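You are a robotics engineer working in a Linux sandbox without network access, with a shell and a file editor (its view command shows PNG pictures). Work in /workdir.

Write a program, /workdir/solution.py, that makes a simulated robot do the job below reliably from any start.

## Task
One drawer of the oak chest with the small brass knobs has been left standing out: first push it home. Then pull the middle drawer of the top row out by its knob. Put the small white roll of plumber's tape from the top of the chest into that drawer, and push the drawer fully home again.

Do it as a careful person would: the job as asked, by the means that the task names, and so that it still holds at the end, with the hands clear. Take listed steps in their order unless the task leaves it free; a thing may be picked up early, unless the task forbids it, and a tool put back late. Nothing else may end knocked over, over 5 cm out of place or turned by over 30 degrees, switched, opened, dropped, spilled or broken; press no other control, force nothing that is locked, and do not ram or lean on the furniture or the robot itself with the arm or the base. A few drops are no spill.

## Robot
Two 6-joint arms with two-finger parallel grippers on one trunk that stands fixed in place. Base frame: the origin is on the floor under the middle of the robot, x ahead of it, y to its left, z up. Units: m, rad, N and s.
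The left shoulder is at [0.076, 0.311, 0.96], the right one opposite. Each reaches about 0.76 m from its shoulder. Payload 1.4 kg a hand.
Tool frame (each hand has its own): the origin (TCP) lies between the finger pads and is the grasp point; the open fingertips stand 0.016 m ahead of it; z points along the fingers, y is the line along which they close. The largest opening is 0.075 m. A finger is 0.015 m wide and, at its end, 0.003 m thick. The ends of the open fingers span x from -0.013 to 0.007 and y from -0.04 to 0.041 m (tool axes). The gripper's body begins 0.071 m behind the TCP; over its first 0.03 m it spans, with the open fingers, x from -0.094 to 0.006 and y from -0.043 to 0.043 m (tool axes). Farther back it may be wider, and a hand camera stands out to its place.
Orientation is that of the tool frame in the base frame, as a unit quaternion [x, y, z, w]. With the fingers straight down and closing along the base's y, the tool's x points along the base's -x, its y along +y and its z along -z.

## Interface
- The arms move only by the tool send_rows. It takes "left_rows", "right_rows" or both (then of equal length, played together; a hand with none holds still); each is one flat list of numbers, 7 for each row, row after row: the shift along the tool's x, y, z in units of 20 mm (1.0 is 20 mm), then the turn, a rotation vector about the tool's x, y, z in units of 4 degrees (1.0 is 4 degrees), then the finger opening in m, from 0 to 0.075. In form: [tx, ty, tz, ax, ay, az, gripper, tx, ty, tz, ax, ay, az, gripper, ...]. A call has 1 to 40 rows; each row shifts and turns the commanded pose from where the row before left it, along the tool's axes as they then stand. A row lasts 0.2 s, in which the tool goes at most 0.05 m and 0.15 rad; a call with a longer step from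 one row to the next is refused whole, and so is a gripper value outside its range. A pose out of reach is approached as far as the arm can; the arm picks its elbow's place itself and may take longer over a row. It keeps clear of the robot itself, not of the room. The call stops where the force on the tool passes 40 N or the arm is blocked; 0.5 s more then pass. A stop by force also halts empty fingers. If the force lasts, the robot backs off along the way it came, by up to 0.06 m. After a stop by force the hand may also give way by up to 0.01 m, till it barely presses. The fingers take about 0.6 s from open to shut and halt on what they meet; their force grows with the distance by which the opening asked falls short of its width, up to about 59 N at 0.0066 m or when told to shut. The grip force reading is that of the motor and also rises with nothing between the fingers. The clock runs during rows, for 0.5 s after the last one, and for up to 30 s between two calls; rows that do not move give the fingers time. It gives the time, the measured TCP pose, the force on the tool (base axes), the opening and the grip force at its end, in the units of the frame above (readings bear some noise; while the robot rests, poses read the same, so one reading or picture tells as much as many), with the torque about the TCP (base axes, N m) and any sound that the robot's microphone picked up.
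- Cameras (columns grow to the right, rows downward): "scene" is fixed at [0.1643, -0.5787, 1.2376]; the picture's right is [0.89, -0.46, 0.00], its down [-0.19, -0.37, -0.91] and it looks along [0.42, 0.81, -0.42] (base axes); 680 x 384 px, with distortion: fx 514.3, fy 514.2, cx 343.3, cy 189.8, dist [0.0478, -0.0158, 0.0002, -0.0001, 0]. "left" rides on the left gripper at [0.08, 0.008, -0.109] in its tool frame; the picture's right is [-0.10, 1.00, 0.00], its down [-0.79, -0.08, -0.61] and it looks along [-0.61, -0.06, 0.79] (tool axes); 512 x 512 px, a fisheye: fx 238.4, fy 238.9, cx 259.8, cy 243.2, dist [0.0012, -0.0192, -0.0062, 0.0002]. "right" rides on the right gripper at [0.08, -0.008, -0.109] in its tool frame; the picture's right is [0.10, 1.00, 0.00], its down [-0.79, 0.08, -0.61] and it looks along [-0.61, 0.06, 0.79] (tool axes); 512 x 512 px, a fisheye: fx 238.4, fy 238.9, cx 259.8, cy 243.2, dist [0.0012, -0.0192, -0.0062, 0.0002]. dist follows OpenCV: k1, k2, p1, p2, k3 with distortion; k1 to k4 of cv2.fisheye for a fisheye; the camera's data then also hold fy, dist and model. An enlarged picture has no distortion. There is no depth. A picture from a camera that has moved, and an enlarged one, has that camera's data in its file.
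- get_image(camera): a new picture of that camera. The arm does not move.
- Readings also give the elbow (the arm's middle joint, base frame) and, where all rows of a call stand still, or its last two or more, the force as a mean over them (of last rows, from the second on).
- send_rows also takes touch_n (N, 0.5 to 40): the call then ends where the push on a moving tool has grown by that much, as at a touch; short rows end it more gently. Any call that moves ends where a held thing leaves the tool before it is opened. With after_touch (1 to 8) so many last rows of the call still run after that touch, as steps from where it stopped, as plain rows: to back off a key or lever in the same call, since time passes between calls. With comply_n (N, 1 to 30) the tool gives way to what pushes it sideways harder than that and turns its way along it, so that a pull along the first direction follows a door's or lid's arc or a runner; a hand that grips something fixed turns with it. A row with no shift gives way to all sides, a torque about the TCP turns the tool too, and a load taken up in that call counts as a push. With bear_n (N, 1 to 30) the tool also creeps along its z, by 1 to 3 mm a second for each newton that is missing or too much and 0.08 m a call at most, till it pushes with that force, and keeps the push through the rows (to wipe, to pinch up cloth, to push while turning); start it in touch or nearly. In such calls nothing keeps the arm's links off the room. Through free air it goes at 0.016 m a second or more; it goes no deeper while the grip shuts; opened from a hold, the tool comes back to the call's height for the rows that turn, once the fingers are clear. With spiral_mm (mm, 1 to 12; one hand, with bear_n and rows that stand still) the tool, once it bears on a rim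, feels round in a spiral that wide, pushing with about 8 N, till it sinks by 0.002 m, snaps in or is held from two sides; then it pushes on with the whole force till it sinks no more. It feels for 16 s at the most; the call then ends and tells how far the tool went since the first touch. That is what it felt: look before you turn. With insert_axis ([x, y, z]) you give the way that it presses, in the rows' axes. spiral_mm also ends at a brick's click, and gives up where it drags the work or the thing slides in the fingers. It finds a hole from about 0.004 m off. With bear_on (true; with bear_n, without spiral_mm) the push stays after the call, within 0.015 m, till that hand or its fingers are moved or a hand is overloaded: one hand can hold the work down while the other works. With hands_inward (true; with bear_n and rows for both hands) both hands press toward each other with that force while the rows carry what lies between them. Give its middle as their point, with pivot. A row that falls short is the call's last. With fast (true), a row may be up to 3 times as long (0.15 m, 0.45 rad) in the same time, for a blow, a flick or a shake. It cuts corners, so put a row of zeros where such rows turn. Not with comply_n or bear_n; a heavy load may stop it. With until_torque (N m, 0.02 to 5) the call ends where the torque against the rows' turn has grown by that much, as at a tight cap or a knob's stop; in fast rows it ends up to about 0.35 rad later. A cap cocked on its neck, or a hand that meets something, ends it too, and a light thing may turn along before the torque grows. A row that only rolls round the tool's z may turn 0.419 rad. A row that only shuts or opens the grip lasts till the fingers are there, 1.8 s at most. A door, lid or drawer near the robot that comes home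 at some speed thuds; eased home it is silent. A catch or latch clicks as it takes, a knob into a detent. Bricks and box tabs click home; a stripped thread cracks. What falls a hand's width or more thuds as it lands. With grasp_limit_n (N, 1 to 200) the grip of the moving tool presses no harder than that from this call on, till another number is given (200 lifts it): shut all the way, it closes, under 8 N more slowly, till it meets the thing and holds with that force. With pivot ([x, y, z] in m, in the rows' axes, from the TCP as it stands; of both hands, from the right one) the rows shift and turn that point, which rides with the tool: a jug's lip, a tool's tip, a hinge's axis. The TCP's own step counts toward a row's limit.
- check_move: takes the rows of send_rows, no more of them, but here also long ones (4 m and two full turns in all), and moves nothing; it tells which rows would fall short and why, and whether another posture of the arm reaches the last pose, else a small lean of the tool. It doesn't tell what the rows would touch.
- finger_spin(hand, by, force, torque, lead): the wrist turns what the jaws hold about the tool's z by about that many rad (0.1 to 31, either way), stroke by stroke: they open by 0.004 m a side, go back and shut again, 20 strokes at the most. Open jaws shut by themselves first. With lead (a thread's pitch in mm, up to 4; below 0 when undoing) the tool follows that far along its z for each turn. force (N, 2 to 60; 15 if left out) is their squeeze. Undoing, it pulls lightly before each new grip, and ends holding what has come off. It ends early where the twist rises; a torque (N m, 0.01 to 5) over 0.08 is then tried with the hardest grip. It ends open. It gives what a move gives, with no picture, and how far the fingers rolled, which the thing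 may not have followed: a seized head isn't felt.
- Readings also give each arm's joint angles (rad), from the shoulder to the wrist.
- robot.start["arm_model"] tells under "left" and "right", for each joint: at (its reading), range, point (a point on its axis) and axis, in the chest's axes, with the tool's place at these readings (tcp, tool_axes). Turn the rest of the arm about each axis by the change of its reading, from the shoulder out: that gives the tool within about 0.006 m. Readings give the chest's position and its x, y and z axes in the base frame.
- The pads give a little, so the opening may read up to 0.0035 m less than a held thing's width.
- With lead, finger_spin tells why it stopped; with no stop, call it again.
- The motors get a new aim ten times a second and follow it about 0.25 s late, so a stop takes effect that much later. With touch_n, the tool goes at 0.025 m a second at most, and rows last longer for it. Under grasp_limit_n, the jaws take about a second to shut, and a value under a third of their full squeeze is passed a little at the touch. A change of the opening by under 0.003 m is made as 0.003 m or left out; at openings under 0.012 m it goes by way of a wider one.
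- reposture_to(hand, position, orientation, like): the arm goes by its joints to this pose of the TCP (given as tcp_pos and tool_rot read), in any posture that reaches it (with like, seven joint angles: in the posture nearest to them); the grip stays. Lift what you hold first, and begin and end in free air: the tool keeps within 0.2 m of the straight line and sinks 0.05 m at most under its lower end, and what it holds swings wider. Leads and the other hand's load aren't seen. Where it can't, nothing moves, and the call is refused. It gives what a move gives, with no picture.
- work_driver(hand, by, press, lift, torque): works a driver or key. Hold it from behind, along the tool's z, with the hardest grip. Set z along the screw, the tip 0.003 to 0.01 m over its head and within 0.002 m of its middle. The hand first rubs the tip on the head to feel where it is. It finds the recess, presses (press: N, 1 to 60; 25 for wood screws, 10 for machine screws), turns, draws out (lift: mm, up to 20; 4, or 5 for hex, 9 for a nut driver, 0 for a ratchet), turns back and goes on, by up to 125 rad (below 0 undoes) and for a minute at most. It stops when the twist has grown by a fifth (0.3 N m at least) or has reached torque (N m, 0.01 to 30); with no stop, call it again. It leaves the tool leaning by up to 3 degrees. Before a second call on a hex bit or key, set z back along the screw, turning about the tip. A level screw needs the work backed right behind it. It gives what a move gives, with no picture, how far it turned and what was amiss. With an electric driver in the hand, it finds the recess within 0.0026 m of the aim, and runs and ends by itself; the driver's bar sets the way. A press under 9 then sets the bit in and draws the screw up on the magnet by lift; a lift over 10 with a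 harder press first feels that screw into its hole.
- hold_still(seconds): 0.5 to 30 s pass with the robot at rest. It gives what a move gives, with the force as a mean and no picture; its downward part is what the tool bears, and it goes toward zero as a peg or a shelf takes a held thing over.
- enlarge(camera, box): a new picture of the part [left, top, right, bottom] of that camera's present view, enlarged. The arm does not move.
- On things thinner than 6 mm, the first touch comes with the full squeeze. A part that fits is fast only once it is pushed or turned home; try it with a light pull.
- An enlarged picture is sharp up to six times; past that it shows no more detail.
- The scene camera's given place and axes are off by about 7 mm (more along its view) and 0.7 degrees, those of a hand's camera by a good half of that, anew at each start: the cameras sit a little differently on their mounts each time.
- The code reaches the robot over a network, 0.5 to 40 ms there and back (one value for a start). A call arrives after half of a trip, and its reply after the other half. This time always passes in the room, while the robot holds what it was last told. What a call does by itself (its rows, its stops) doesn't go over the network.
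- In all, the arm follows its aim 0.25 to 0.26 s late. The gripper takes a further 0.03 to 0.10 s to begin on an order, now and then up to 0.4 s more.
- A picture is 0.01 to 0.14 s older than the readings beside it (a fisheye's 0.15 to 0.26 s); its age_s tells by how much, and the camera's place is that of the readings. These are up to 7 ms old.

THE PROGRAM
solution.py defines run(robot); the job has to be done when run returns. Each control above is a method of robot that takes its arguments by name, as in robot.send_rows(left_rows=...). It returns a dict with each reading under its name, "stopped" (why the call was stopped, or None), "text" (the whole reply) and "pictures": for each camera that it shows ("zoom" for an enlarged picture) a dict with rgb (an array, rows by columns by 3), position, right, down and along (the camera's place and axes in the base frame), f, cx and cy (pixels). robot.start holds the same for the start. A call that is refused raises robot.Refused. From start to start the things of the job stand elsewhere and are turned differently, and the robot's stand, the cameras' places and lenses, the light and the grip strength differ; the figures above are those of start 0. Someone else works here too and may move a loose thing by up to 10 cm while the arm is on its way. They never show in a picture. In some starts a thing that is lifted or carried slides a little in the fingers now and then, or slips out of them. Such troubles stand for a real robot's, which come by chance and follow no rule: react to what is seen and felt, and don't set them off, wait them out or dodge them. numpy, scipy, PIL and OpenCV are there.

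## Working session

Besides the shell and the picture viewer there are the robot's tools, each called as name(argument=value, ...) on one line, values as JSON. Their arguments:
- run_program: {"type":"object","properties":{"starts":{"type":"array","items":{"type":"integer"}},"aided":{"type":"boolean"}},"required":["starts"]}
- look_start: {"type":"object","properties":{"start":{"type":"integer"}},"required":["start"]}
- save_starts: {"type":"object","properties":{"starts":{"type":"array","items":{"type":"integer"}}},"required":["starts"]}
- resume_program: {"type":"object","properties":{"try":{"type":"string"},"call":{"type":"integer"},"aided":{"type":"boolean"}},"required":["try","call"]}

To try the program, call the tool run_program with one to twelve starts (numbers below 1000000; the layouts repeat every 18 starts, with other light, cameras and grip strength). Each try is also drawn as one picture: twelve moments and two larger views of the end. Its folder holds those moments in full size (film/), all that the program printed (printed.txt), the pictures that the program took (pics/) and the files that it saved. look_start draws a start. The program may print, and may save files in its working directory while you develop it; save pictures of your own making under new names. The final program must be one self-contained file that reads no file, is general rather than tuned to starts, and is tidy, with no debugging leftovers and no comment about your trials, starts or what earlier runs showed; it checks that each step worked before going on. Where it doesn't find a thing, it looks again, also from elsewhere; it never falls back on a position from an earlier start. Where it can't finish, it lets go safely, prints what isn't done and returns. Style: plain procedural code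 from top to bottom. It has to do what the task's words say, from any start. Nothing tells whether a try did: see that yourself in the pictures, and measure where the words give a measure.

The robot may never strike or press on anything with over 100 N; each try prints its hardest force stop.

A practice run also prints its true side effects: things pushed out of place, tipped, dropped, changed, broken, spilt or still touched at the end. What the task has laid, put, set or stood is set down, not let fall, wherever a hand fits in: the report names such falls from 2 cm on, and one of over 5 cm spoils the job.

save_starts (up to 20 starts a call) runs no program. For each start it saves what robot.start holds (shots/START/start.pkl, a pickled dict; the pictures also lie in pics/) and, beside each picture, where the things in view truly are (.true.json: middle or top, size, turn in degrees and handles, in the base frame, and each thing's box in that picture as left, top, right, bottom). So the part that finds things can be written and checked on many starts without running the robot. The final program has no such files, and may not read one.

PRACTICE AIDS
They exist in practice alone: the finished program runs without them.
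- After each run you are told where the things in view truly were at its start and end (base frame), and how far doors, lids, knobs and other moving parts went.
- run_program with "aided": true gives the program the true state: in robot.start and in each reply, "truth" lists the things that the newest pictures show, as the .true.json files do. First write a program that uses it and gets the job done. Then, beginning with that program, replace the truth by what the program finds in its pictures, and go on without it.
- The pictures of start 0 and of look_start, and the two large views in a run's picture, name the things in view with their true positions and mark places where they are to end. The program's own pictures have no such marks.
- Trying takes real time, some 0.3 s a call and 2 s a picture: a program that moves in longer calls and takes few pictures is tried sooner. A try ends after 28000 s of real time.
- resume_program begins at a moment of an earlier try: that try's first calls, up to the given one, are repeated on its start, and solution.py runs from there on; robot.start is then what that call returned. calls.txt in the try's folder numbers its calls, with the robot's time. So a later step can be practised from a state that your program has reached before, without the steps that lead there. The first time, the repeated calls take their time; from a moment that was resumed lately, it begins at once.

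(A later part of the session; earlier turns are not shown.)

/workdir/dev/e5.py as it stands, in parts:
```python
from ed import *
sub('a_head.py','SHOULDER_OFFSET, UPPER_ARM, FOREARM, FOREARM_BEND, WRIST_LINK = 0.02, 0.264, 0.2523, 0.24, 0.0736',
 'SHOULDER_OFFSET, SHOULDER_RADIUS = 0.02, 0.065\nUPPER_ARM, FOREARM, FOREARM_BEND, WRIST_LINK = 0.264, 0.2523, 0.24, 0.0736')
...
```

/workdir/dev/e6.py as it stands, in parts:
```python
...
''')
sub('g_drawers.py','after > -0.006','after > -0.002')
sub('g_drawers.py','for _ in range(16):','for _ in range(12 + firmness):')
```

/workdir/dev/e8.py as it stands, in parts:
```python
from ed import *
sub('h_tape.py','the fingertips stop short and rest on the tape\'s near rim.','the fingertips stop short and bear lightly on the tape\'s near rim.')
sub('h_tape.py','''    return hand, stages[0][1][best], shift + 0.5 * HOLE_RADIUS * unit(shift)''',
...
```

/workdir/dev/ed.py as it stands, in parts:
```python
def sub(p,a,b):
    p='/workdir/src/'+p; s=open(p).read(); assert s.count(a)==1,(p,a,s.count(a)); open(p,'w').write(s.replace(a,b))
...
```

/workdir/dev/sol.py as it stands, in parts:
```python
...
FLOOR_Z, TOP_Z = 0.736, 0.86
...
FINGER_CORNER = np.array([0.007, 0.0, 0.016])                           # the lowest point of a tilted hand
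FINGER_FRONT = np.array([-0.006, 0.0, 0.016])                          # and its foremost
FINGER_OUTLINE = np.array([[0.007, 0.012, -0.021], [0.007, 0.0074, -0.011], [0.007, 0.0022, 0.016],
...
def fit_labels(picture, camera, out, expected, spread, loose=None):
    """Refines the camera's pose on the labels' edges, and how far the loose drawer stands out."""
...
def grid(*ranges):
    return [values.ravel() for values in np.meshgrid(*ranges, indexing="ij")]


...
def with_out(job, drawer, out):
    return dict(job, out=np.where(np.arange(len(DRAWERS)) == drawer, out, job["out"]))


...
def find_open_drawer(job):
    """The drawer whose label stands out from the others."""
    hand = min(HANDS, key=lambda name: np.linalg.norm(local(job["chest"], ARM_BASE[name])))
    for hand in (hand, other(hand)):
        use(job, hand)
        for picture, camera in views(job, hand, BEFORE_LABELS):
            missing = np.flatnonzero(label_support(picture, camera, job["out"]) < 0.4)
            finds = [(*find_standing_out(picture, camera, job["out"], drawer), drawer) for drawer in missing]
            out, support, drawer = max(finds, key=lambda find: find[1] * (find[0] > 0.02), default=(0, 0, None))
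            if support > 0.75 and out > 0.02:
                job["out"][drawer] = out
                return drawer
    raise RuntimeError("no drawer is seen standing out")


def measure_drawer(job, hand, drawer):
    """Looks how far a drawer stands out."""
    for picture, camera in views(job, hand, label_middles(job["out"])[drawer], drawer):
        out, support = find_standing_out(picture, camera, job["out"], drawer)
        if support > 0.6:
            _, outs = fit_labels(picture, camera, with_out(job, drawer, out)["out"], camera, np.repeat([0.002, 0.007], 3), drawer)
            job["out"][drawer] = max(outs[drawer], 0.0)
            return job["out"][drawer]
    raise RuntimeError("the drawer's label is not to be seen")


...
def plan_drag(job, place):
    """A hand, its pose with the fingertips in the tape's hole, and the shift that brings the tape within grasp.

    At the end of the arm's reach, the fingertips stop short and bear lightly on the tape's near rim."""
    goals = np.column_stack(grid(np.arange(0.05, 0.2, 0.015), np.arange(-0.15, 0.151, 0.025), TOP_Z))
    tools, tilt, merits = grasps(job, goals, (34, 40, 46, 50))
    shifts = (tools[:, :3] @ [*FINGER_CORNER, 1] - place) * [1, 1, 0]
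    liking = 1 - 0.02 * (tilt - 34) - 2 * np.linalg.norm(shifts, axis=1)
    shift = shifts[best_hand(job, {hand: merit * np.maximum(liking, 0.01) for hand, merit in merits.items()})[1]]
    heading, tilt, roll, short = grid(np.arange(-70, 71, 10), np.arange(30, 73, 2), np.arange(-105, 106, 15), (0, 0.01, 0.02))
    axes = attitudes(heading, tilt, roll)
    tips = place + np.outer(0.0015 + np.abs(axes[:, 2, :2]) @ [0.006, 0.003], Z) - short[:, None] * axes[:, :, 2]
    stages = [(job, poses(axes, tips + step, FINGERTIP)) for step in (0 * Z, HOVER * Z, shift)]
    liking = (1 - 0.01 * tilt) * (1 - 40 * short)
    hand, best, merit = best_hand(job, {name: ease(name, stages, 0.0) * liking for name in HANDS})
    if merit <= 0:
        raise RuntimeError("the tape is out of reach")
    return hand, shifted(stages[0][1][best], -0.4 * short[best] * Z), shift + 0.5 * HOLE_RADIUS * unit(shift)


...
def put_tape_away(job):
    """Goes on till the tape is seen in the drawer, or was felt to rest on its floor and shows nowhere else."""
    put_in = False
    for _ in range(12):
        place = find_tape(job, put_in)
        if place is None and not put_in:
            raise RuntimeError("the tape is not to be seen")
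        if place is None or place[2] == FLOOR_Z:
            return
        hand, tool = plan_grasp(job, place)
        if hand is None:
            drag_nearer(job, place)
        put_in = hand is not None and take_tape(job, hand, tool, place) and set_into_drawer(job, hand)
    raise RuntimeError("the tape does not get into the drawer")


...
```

```bash
cd /workdir/dev; cat > e9.py <<'E'
from ed import *
sub('h_tape.py','''        if place is None or place[2] == FLOOR_Z:
            return
''','''        if place is None or place[2] == FLOOR_Z:
            if not put_in:
                print("The tape slipped into the drawer before it was set down.")
            return
''')
sub('h_tape.py','''    heading, tilt, roll, short = grid(np.arange(-70, 71, 10), np.arange(30, 73, 2), np.arange(-105, 106, 15), (0, 0.01, 0.02))
''','''    heading, tilt, roll, short = grid(np.arange(-70, 71, 10), np.arange(30, 73, 2), np.arange(-105, 106, 15),
                                      (0, 0.01, 0.02))
''')
sub('g_drawers.py','''            _, outs = fit_labels(picture, camera, with_out(job, drawer, out)["out"], camera, np.repeat([0.002, 0.007], 3), drawer)
''','''            job["out"][drawer] = out
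            _, outs = fit_labels(picture, camera, job["out"], camera, np.repeat([0.002, 0.007], 3), drawer)
''')
sub('a_head.py','''np.array([-0.006, 0.0, 0.016])                          # and''','''np.array([-0.006, 0.0, 0.016])                           # and''')
E
python e9.py; sh build.sh; cp sol.py ../solution.py; cd ..; python - <<'E'
import ast,re
s=open('solution.py').read(); t=ast.parse(s)
names=[]
for n in t.body:
    if isinstance(n,ast.FunctionDef): names.append(n.name)
    elif isinstance(n,ast.Assign): names+=[x.id for x in ast.walk(n.targets[0]) if isinstance(x,ast.Name)]
    elif isinstance(n,(ast.Import,ast.ImportFrom)): names+=[a.asname or a.name for a in n.names]
loads=[x.id for x in ast.walk(t) if isinstance(x,ast.Name) and isinstance(x.ctx,ast.Load)]
print('unused',[n for n in names if n not in loads])
for f in t.body:
    if isinstance(f,ast.FunctionDef):
        L={x.id for x in ast.walk(f) if isinstance(x,ast.Name) and isinstance(x.ctx,ast.Load)}
        S={x.id for x in ast.walk(f) if isinstance(x,ast.Name) and isinstance(x.ctx,ast.Store)}|{a.arg for a in f.args.args}
        if S-L-{'_'}: print(f.name,S-L-{'_'})
        if S&set(names): print('shadow',f.name,S&set(names))
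for i,l in enumerate(s.split('\n')):
    if len(l)>120: print(i+1,len(l),l)
print(len(s.split('\n')), re.findall(r'.*(?:open\(|truth|pickle|print\().*',s))
E
```

```text
unused ['run']
shadow in_view {'width'}
shadow white_spots {'width'}
283 122             return np.sum((project(picture, nudged(camera, v), points[found]) - edges[found]) * normals[found], -1) + v[7]
579 125     arm, balls = arm_balls(places[valid], axes[valid]), np.vstack([hand_balls(hand, opening), tape_balls(job[hand]["load"])])
696 124     """A few unlike poses of a hand's camera that pair spots with labels well, out of all that the wrist's offsets allow."""
887 121         job[hand]["mount"], job[hand]["mount_score"] = find_mount(pictures[hand], read_tool(job, hand), width(job, hand))
946 131         stages.append((with_out(job, drawer, out), poses(attitudes(heading, first + part * (last - first)), places, FINGER_FRONT)))
994 121     liking = 1 - 0.0004 * (0.2 * np.abs(heading) + np.abs(tilt - 60) + 0.5 * np.abs(lean)) - 0.15 * np.abs(axes[:, 0, 1])
1280 ['                print("The tape slipped into the drawer before it was set down.")', '        print(f"Stopped, as {trouble}. Not done: {\', \'.join(to_do)}.")', '        print(f"The hand stays where it is, as {trouble}.")']
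```

```bash
cd /workdir && wc -l solution.py src/*.py && awk 'length>120{print FILENAME": "FNR": "length}' src/*.py && grep -n "width" src/b_geom.py src/c_chest.py | head -30
```

```text
  1279 solution.py
    70 src/a_head.py
   103 src/b_geom.py
   163 src/c_chest.py
    88 src/d_things.py
   227 src/e_plan.py
   227 src/f_move.py
   168 src/g_drawers.py
   233 src/h_tape.py
  2558 total
src/c_chest.py: 110: 122
src/e_plan.py: 155: 125
src/f_move.py: 45: 124
src/g_drawers.py: 9: 121
src/g_drawers.py: 68: 131
src/g_drawers.py: 116: 121
src/b_geom.py:78:    height, width = picture["rgb"].shape[:2]
src/b_geom.py:79:    inside = np.all((pixels > margin) & (pixels < [width - 1 - margin, height - 1 - margin]), axis=-1)
src/b_geom.py:81:        inside &= np.linalg.norm(pixels - [picture["cx"], picture["cy"]], axis=-1) < width / 2 - 2 - margin
src/c_chest.py:22:        left, top, width, height, area = boxes[number]
src/c_chest.py:25:        window = np.s_[max(top - 4, 0):top + height + 4, max(left - 4, 0):left + width + 4]
```

```bash
cd /workdir && sed -n 1,420p solution.py
```

```text
"""Shut the open drawer of the oak chest, then put the roll of tape away in the middle top drawer.

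The hands' cameras place each hand against the grid of drawer labels. Every reach is chosen among
many hand poses by how well a model of the arm clears a model of the chest and of the robot.
"""
import itertools

import cv2
import numpy as np
from scipy.ndimage import map_coordinates
from scipy.sparse.csgraph import dijkstra
from scipy.spatial.transform import Rotation

X, Y, Z = np.eye(3)
HANDS = ("left", "right")
OPEN, KNOB_OPENING, TAPE_OPENING = 0.075, 0.05, 0.06
TAPE_GRIP = 25
HOVER = 0.035

# The chest's frame: the origin is on the floor under the face of the middle column of drawers,
# x runs into the chest, y to the left as seen from the front, z up.
COLUMN_PITCH, ROW_PITCH = 0.217, 0.11
DRAWERS = [(row, column) for row in range(6) for column in (1, 0, -1)]
MIDDLE = DRAWERS.index((0, 0))
DRAWER_AT = np.array([[0.0, column * COLUMN_PITCH, -row * ROW_PITCH] for row, column in DRAWERS])
LABEL_Z, LABEL_HALF = 0.806, (0.0425, 0.011)
BEFORE_LABELS = np.array([-0.1, 0.0, LABEL_Z])
KNOB, KNOB_WIDTH = np.array([-0.024, 0.0, 0.768]), 0.024
TRAVEL, WIDE_OPEN = 0.2, 0.19
FLOOR_Z, TOP_Z = 0.736, 0.86
TOP_FRONT, TOP_BACK, TOP_HALF_WIDTH = 0.007, 0.295, 0.337
TAPE_RADIUS, HOLE_RADIUS, TAPE_HEIGHT = 0.0258, 0.0197, 0.013

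# Boxes, each as its lowest and highest corner.
FURNITURE = np.array([
    [[0.014, -0.33, 0.0], [0.3, 0.33, 0.725]],                          # the case under the top row
    [[0.014, 0.1, 0.725], [0.3, 0.33, 0.842]],                          # and beside the middle drawer
    [[0.014, -0.33, 0.725], [0.3, -0.1, 0.842]],
    [[-0.03, -0.33, 0.0], [0.014, 0.33, 0.6]],                          # the lower drawers' knobs
    [[TOP_FRONT, -TOP_HALF_WIDTH, 0.835], [0.3, TOP_HALF_WIDTH, TOP_Z]],
    [[TOP_BACK, -2.0, 0.0], [1.0, 2.0, 0.9]],                           # the bench behind it
    [[0.31, -0.45, 0.9], [0.4, 2.0, 1.03]]])                            # and its back board
DRAWER_FRONT = np.array([
    [[0.0, -0.105, 0.725], [0.016, 0.105, 0.832]],
    [[-0.03, -0.012, 0.756], [0.0, 0.012, 0.78]]])                      # the knob
DRAWER_BODY = np.array([
    [[0.014, 0.094, 0.73], [0.26, 0.1, 0.818]],
    [[0.014, -0.1, 0.73], [0.26, -0.094, 0.818]],
    [[0.014, -0.1, 0.73], [0.02, 0.1, 0.818]],
    [[0.02, -0.1, 0.73], [0.06, 0.1, 0.767]]])                          # fittings that the front hides
STAND = np.array([                                                      # the robot's own, in its base frame
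    [[-0.1, -0.445, 0.0], [0.177, 0.445, 0.855]],
    [[-0.065, -0.025, 0.86], [-0.015, 0.025, 1.9]]])

ARM_BASE = {"left": np.array([0.06, 0.3, 0.96]), "right": np.array([0.06, -0.3, 0.96])}
SHOULDER_OFFSET, SHOULDER_RADIUS = 0.02, 0.065
UPPER_ARM, FOREARM, FOREARM_BEND, WRIST_LINK = 0.264, 0.2523, 0.24, 0.0736
WRIST_IN_TOOL = np.array([-0.044, 0.0, -0.1665])
FRICTION_LAG = np.array([0.0035, 0.003, 0.0075, 0.006, 0.0055, 0.005])   # rad, for each joint
FRICTION_LAG_BY_REACH = np.array([0, 0.018, 0, 0, 0, 0])
JOINT_SAG = np.array([0, 0.019, 0.012, 0.042, 0.034, 0])                # rad for each metre of level reach
JOINT_OFFSET = np.array([0.007, 0.005, 0.005, 0.038, 0.022, 0.05])      # rad, the usual size of the unknown offsets
ARM_LEAN = -0.015 * Y
FINGERS_DOWN = np.diag([-1.0, 1.0, -1.0])
FINGER_PAD = np.array([-0.004, 0.0, 0.0])
FINGERTIP = np.array([0.0, 0.0, 0.016])
FINGER_CORNER = np.array([0.007, 0.0, 0.016])                           # the lowest point of a tilted hand
FINGER_FRONT = np.array([-0.006, 0.0, 0.016])                           # and its foremost
FINGER_OUTLINE = np.array([[0.007, 0.012, -0.021], [0.007, 0.0074, -0.011], [0.007, 0.0022, 0.016],
                           FINGER_CORNER, [-0.005, 0.0, 0.016], [-0.03, 0.0, -0.016]])


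# ---------------------------------------------------------------- geometry and cameras

def turn(vector):
    return cv2.Rodrigues(np.asarray(vector, float))[0]


def turn_vector(matrix):
    return Rotation.from_matrix(matrix).as_rotvec()


def pose(axes, position):
    result = np.eye(4)
    result[:3, :3], result[:3, 3] = axes, position
    return result


def shifted(frame, shift):
    return pose(frame[:3, :3], frame[:3, 3] + shift)


def carry(frame, points):
    """Points given in a frame, seen from the frame's parent."""
    return np.asarray(points) @ frame[:3, :3].T + frame[:3, 3]


def local(frame, points):
    return (np.asarray(points) - frame[:3, 3]) @ frame[:3, :3]


def unit(vectors):
    return vectors / (np.linalg.norm(vectors, axis=-1, keepdims=True) + 1e-12)


def camera_pose(picture):
    axes = np.column_stack([picture["right"], picture["down"], picture["along"]])
    return pose(Rotation.from_matrix(axes).as_matrix(), picture["position"])


def lens_factor(picture, square):
    """Radial distortion, as a function of the squared angle (fisheye) or squared radius."""
    model, k = picture.get("model"), picture.get("dist")
    if model == "fisheye":
        return 1 + square * (k[0] + square * (k[1] + square * (k[2] + square * k[3])))
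    if k is not None:
        square = np.minimum(square, 1.5)
        return 1 + square * (k[0] + square * (k[1] + square * k[4]))
    return np.ones_like(square)


def project(picture, camera, points):
    seen = local(camera, points)
    radius = np.hypot(seen[..., 0], seen[..., 1]) + 1e-12
    angle = np.minimum(np.arctan2(radius, seen[..., 2]), 1.5)
    spread = angle if picture.get("model") == "fisheye" else np.tan(angle)
    scale = spread * lens_factor(picture, spread ** 2) / radius
    focal = np.array([picture["f"], picture.get("fy", picture["f"])])
    return seen[..., :2] * scale[..., None] * focal + [picture["cx"], picture["cy"]]


def rays(picture, pixels):
    """Unit directions of pixels, in the camera's axes."""
    focal = np.array([picture["f"], picture.get("fy", picture["f"])])
    flat = (np.asarray(pixels, float) - [picture["cx"], picture["cy"]]) / focal
    spread = radius = np.linalg.norm(flat, axis=-1, keepdims=True)
    for _ in range(10):
        spread = radius / lens_factor(picture, np.minimum(spread ** 2, 2.2))
    angle = spread if picture.get("model") == "fisheye" else np.arctan(spread)
    return np.concatenate([unit(flat) * np.sin(angle), np.cos(angle)], axis=-1)


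def sample(image, pixels):
    return map_coordinates(image, [pixels[..., 1], pixels[..., 0]], order=1, cval=0.0)


def in_view(picture, pixels, margin=3):
    height, width = picture["rgb"].shape[:2]
    inside = np.all((pixels > margin) & (pixels < [width - 1 - margin, height - 1 - margin]), axis=-1)
    if picture.get("model") == "fisheye":
        inside &= np.linalg.norm(pixels - [picture["cx"], picture["cy"]], axis=-1) < width / 2 - 2 - margin
    return inside


def robust_fit(misfit, prior, count, scale, rounds=4):
    """Gauss-Newton from zero; misfits much over the scale count little, the prior's always count."""
    values = np.zeros(count)
    for _ in range(rounds):
        errors = misfit(values)
        weights = 1 / (scale * np.sqrt(1 + (errors / scale) ** 2))
        here = np.r_[errors * weights, prior(values)]
        slopes = np.column_stack([(np.r_[misfit(values + step) * weights, prior(values + step)] - here) / 1e-5
                                  for step in 1e-5 * np.eye(count)])
        values = values - np.linalg.lstsq(slopes, here, rcond=None)[0]
    return values


def nudged(frame, values):
    return pose(turn(values[3:6]) @ frame[:3, :3], frame[:3, 3] + values[:3])


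def pose_miss(frame, expected, spread):
    return np.r_[frame[:3, 3] - expected[:3, 3], turn_vector(frame[:3, :3] @ expected[:3, :3].T)] / spread


# ---------------------------------------------------------------- seeing the chest

def prepare(picture):
    """Adds the colour maps that the searches use."""
    red, green, blue = np.moveaxis(cv2.GaussianBlur(picture["rgb"].astype(np.float32), (0, 0), 0.7), 2, 0)
    wood = (red - blue > 0.3 * red + 3) & (red > 0.98 * green) & (green > blue)
    return dict(picture, red=red, green=green, blue=blue, wood=wood.astype(np.float32), white=blue - 0.7 * red)


def white_spots(picture):
    """Middles of the pale patches that have wood all round them."""
    wood, blue = picture["wood"], picture["blue"]
    nearby = cv2.GaussianBlur(wood, (0, 0), 8)
    wood_blue = cv2.GaussianBlur(blue * wood, (0, 0), 8) / (nearby + 1e-4)
    pale = ((blue > 1.5 * wood_blue + 12) & (nearby > 0.005)).astype(np.uint8)
    pale = cv2.morphologyEx(pale, cv2.MORPH_CLOSE, np.ones((3, 3), np.uint8))
    count, numbers, boxes, _ = cv2.connectedComponentsWithStats(pale)
    spots = []
    for number in range(1, count):
        left, top, width, height, area = boxes[number]
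        if not 12 <= area <= 12000:
            continue
        window = np.s_[max(top - 4, 0):top + height + 4, max(left - 4, 0):left + width + 4]
        patch = (numbers[window] == number).astype(np.uint8)
        cv2.fillConvexPoly(patch, cv2.convexHull(cv2.findNonZero(patch)), 1)
        rim = cv2.dilate(patch, np.ones((7, 7), np.uint8)) > cv2.dilate(patch, np.ones((3, 3), np.uint8))
        if rim.any() and wood[window][rim].mean() > 0.8:
            rows, columns = np.nonzero(patch)
            spots.append([columns.mean() + window[1].start, rows.mean() + window[0].start, len(rows)])
    spots.sort(key=lambda spot: -spot[2])
    return np.array(spots[:40]).reshape(-1, 3)[:, :2]


def label_middles(out):
    return DRAWER_AT + LABEL_Z * Z - np.outer(out, X)


def label_outline():
    """Points on a label's edge, from its middle, and the inward direction at each."""
    half_y, half_z = LABEL_HALF
    points = [[0, along * half_y, side * half_z] for side in (1, -1) for along in (-0.8, -0.4, 0.4, 0.8)]
    points += [[0, side * half_y, along * half_z] for side in (1, -1) for along in (-0.5, 0, 0.5)]
    return np.array(points), np.array([-Z] * 4 + [Z] * 4 + [-Y] * 3 + [Y] * 3)


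def find_edges(picture, camera, points, inward, along, reach):
    """Looks across each edge point for the step from wood to white: its pixel, normal and strength.

    Labels that are seen nearly edge-on run into each other, and do not count."""
    pixels = project(picture, camera, points)
    tangent = unit(project(picture, camera, points + 1e-4 * along) - pixels)
    normals = tangent[..., ::-1] * [1, -1]
    normals *= np.sign(np.sum(normals * (project(picture, camera, points + 1e-4 * inward) - pixels), -1))[..., None]
    steps = np.arange(-reach - 1.5, reach + 1.6, 0.5)
    profile = sample(picture["white"], pixels[..., None, :] + steps[:, None] * normals[..., None, :])
    rise = profile[..., 4:] - profile[..., :-4]
    best = rise[..., 1:-1].argmax(-1)[..., None] + 1
    before, peak, after = (np.take_along_axis(rise, best + k, -1)[..., 0] for k in (-1, 0, 1))
    offset = steps[2:-2][best[..., 0]] + 0.25 * np.clip((after - before) / (2 * peak - before - after + 1e-6), -1, 1)
    edges = pixels + offset[..., None] * normals
    good = in_view(picture, edges) & (peak >= before) & (peak >= after) & (unit(points - camera[:3, 3]) @ X > 0.15)
    good &= sample(picture["wood"], edges - 2.5 * normals) > 0.5
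    good &= sample(picture["blue"], edges + 1.5 * normals) > sample(picture["blue"], edges - 2 * normals) + 10
    return edges, normals, np.where(good, peak, 0.0)


def label_edges(picture, camera, out, reach):
    outline, inward = label_outline()
    points = label_middles(out)[:, None] + outline
    edges, normals, strength = find_edges(picture, camera, points, inward, np.cross(inward, X), reach)
    return edges, normals, strength > 8, np.sum((edges - project(picture, camera, points)) * normals, -1)


def label_support(picture, camera, out):
    """For each drawer, the share of its label's outline that the picture shows in the expected place."""
    _, _, found, offset = label_edges(picture, camera, out, 2.5)
    return np.mean(found & (np.abs(offset) < 1.3), axis=1)


def match_spots(directions, camera, out, gate):
    """Pairs labels with spots that lie within the gate (rad) of them; also scores the pairing."""
    apart = np.linalg.norm(unit(local(camera, label_middles(out)))[:, None] - directions, axis=2)
    nearest = np.minimum(apart.min(0, initial=gate), apart.min(1, initial=gate)[:, None])
    labels, spots = np.nonzero(apart == nearest)
    return labels, spots, np.sum(1 - 0.5 * apart[labels, spots] / gate)


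def fit_spots(directions, camera, out, expected, spread):
    for gate in (0.04, 0.03, 0.02):
        labels, spots, _ = match_spots(directions, camera, out, gate)
        middles = label_middles(out)[labels]
        camera = nudged(camera, robust_fit(
            lambda v: (unit(local(nudged(camera, v), middles)) - directions[spots]).ravel(),
            lambda v: pose_miss(nudged(camera, v), expected, spread), 6, 0.005, rounds=3))
    return camera


def fit_labels(picture, camera, out, expected, spread, loose=None):
    """Refines the camera's pose on the labels' edges, and how far the loose drawer stands out."""
    outline, _ = label_outline()
    sliding = np.arange(len(DRAWERS)) == loose
    for reach in (4, 2.5, 2.5):
        edges, normals, found, _ = label_edges(picture, camera, out, reach)
        found &= found.mean(1, keepdims=True) > 0.4

        def misfit(v):
            points = label_middles(out + v[6] * sliding)[:, None] + outline
            return np.sum((project(picture, nudged(camera, v), points[found]) - edges[found]) * normals[found], -1) + v[7]

        values = robust_fit(misfit, lambda v: np.r_[pose_miss(nudged(camera, v), expected, spread),
                                                    v[6] / 0.01, v[7] / 0.3], 8, 0.5)
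        camera, out = nudged(camera, values), out + values[6] * sliding
    return camera, out


def guess_cameras(directions, read):
    """Camera poses in the chest's frame, from three spots taken as neighbouring labels."""
    level = directions @ read[:3, :3].T
    usable = np.flatnonzero(directions[:, 2] > 0.3)
    flat = directions[:, :2] / directions[:, 2:]
    for a in usable:
        apart = np.linalg.norm(level - level[a], axis=1)
        sideways = level @ unit(np.cross(Z, level[a]))
        order = [i for i in usable[np.argsort(apart[usable])] if i != a]
        below = [i for i in order if level[i, 2] < level[a, 2] and abs(sideways[i]) < 0.35 * apart[i]][:2]
        beside = [i for i in order if abs(sideways[i]) > 0.08][:7]
        for b, c in itertools.product(below, beside):
            corners = np.array([0 * Z, -ROW_PITCH * Z, np.sign(sideways[c]) * COLUMN_PITCH * Y])
            _, turns, shifts = cv2.solveP3P(corners, flat[[a, b, c]], np.eye(3), None, cv2.SOLVEPNP_AP3P)
            for vector, shift in zip(turns, shifts):
                if not np.isfinite(vector).all() or not np.isfinite(shift).all():
                    continue
                camera = np.linalg.inv(pose(turn(vector), shift.ravel()))
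                row = np.round((camera[2, 3] + LABEL_Z - read[2, 3]) / ROW_PITCH)
                if 0 <= row <= 4 and camera[0, 3] < 0 and camera[2, :3] @ read[2, :3] > np.cos(0.2):
                    for column in (-1, 0, 1):
                        yield shifted(camera, [0, column * COLUMN_PITCH, LABEL_Z - row * ROW_PITCH])


def find_chest(picture):
    """The camera's pose in the chest's frame and its score, from a picture that shows all three columns."""
    read, shut = camera_pose(picture), np.zeros(len(DRAWERS))
    directions = rays(picture, white_spots(picture))
    guesses = sorted(guess_cameras(directions, read), key=lambda c: -match_spots(directions, c, shut, 0.03)[2])
    best, tried = (None, 0.0), []
    for camera in guesses[:60]:
        if len(tried) == 10 or any(np.linalg.norm(camera[:3, 3] - place) < 0.03 for place in tried):
            continue
        tried.append(camera[:3, 3])
        yaw = turn_vector(camera[:3, :3] @ read[:3, :3].T)[2]
        expected = pose(turn(yaw * Z) @ read[:3, :3], [camera[0, 3], camera[1, 3], read[2, 3]])
        spread = np.array([1, 1, 0.008, 0.05, 0.05, 1])
        camera = fit_spots(directions, camera, shut, expected, spread)
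        camera, _ = fit_labels(picture, camera, shut, expected, spread)
        support = label_support(picture, camera, shut)
        clear = (support > 0.55).reshape(6, 3)
        upright = abs(camera[2, 3] - read[2, 3]) < 0.035 and camera[2, :3] @ read[2, :3] > np.cos(0.17)
        score = support[support > 0.55].sum()
        if upright and clear.any(0).all() and clear.sum() >= 7 and score > best[1]:
            best = camera, score
    return best


def find_standing_out(picture, camera, out, drawer):
    """How far the picture shows this drawer's label standing out, and how clearly."""
    outline, inward = label_outline()
    travels = np.arange(-0.004, TRAVEL + 0.01, 0.001)
    middles = DRAWER_AT[drawer] + LABEL_Z * Z - np.outer(travels, X)
    points = middles[:, None] + outline
    edges, normals, strength = find_edges(picture, camera, points, inward, np.cross(inward, X), 2.5)
    offset = np.abs(np.sum((edges - project(picture, camera, points)) * normals, -1))
    support = np.mean((strength > 8) * np.clip(1.3 - 0.7 * offset, 0, 1), axis=1)
    others = (label_support(picture, camera, out) > 0.55) & (np.arange(len(DRAWERS)) != drawer)
    apart = project(picture, camera, middles)[:, None] - project(picture, camera, label_middles(out)[others])
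    support[(np.linalg.norm(apart, axis=2) < 6).any(1)] = 0
    return travels[support.argmax()], support.max()


# ---------------------------------------------------------------- seeing the fingers and the tape

def outline_normals(picture, camera, points, along):
    tangents = unit(project(picture, camera, points + 1e-4 * along) - project(picture, camera, points))
    return tangents[:, ::-1] * [-1, 1]


def find_mount(picture, tool, opening):
    """The camera's true pose in the tool's frame, from the outline of the dark fingers, and how clearly that shows."""
    camera = np.linalg.inv(tool) @ camera_pose(picture)
    points, along = [], []
    for side in (1, -1):
        corners = (FINGER_OUTLINE + opening / 2 * Y) * [1, side, 1]
        for a, b, count in zip(corners[:-1], corners[1:], (3, 7, 2, 4, 7)):
            points += list(np.linspace(a, b, count + 2)[1:-1])
            along += [side * unit(b - a)] * count
    normals = outline_normals(picture, camera, np.array(points), np.array(along))
    for step, count in ((0.0012, 12), (0.0003, 6)):
        shifts = np.column_stack(grid(*[np.arange(-count, count + 1) * step] * 3))
        pixels = project(picture, camera, points - shifts[:, None])
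        rise = sample(picture["red"], pixels + normals) - sample(picture["red"], pixels - normals)
        scores = np.tanh(rise / 40).mean(1)
        camera = shifted(camera, shifts[scores.argmax()])
    return camera, scores.max()


def ring_contrast(picture, camera, places):
    """For each place of the tape's foot, how much whiter its rim is than its hole and its surroundings."""
    round_ = circle(12)
    near = (round_ @ (camera[:3, 3] - places).T).T[..., None] > 0
    tops = places[:, None] + TAPE_HEIGHT * Z
    rim, hole, outside = (project(picture, camera, points) for points in (
        tops + (TAPE_RADIUS + HOLE_RADIUS) / 2 * round_, tops + 0.5 * HOLE_RADIUS * round_,
        tops + 1.35 * TAPE_RADIUS * round_ - near * TAPE_HEIGHT * Z))
    white = picture["blue"] - 0.4 * picture["red"]
    rise = sample(white, rim) - np.maximum(sample(white, hole), sample(white, outside))
    return np.mean(np.tanh(rise / 25) * in_view(picture, outside), axis=1)


def search_tape(picture, camera, low, high):
    """The likeliest place of the tape's foot on a level patch, and how clearly it shows there."""
    places = np.column_stack(grid(np.arange(low[0], high[0], 0.003), np.arange(low[1], high[1], 0.003), low[2]))
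    scores = ring_contrast(picture, camera, places)
    return places[scores.argmax()], scores.max()


def fit_tape(picture, camera, place):
    """Refines the tape's place on its edges, which gives its distance by its size, and tells how well they fit."""
    round_ = circle(48)
    foot = round_[round_ @ (camera[:3, 3] - place) > 2 * TAPE_RADIUS]
    outline = np.vstack([TAPE_RADIUS * round_ + TAPE_HEIGHT * Z, HOLE_RADIUS * round_ + TAPE_HEIGHT * Z,
                         TAPE_RADIUS * foot])
    wider_hole, along = np.vstack([0 * round_, round_, 0 * foot]), np.cross(np.vstack([round_, -round_, foot]), Z)
    pale = picture["blue"] / (picture["red"] + 10)
    tape, millimetre = pose(np.eye(3), place), 0.001 * picture["f"] / np.linalg.norm(place - camera[:3, 3])
    for reach in (4, 4, 3, 2, 1.5):
        normals = outline_normals(picture, camera, carry(tape, outline), along)
        across = project(picture, camera, carry(tape, outline))[:, None] \
            + millimetre * np.linspace(-reach, reach, 41)[:, None] * normals[:, None]
        rise = sample(pale, across + millimetre / 2 * normals[:, None]) \
            - sample(pale, across - millimetre / 2 * normals[:, None])
        edges, found = across[np.arange(len(outline)), rise.argmax(1)], rise.max(1) > 0.05

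        def misfit(v):
            pixels = project(picture, camera, carry(nudged(tape, v), outline + v[6] * wider_hole))
            return np.sum((pixels - edges) * normals, 1)[found] / millimetre
```

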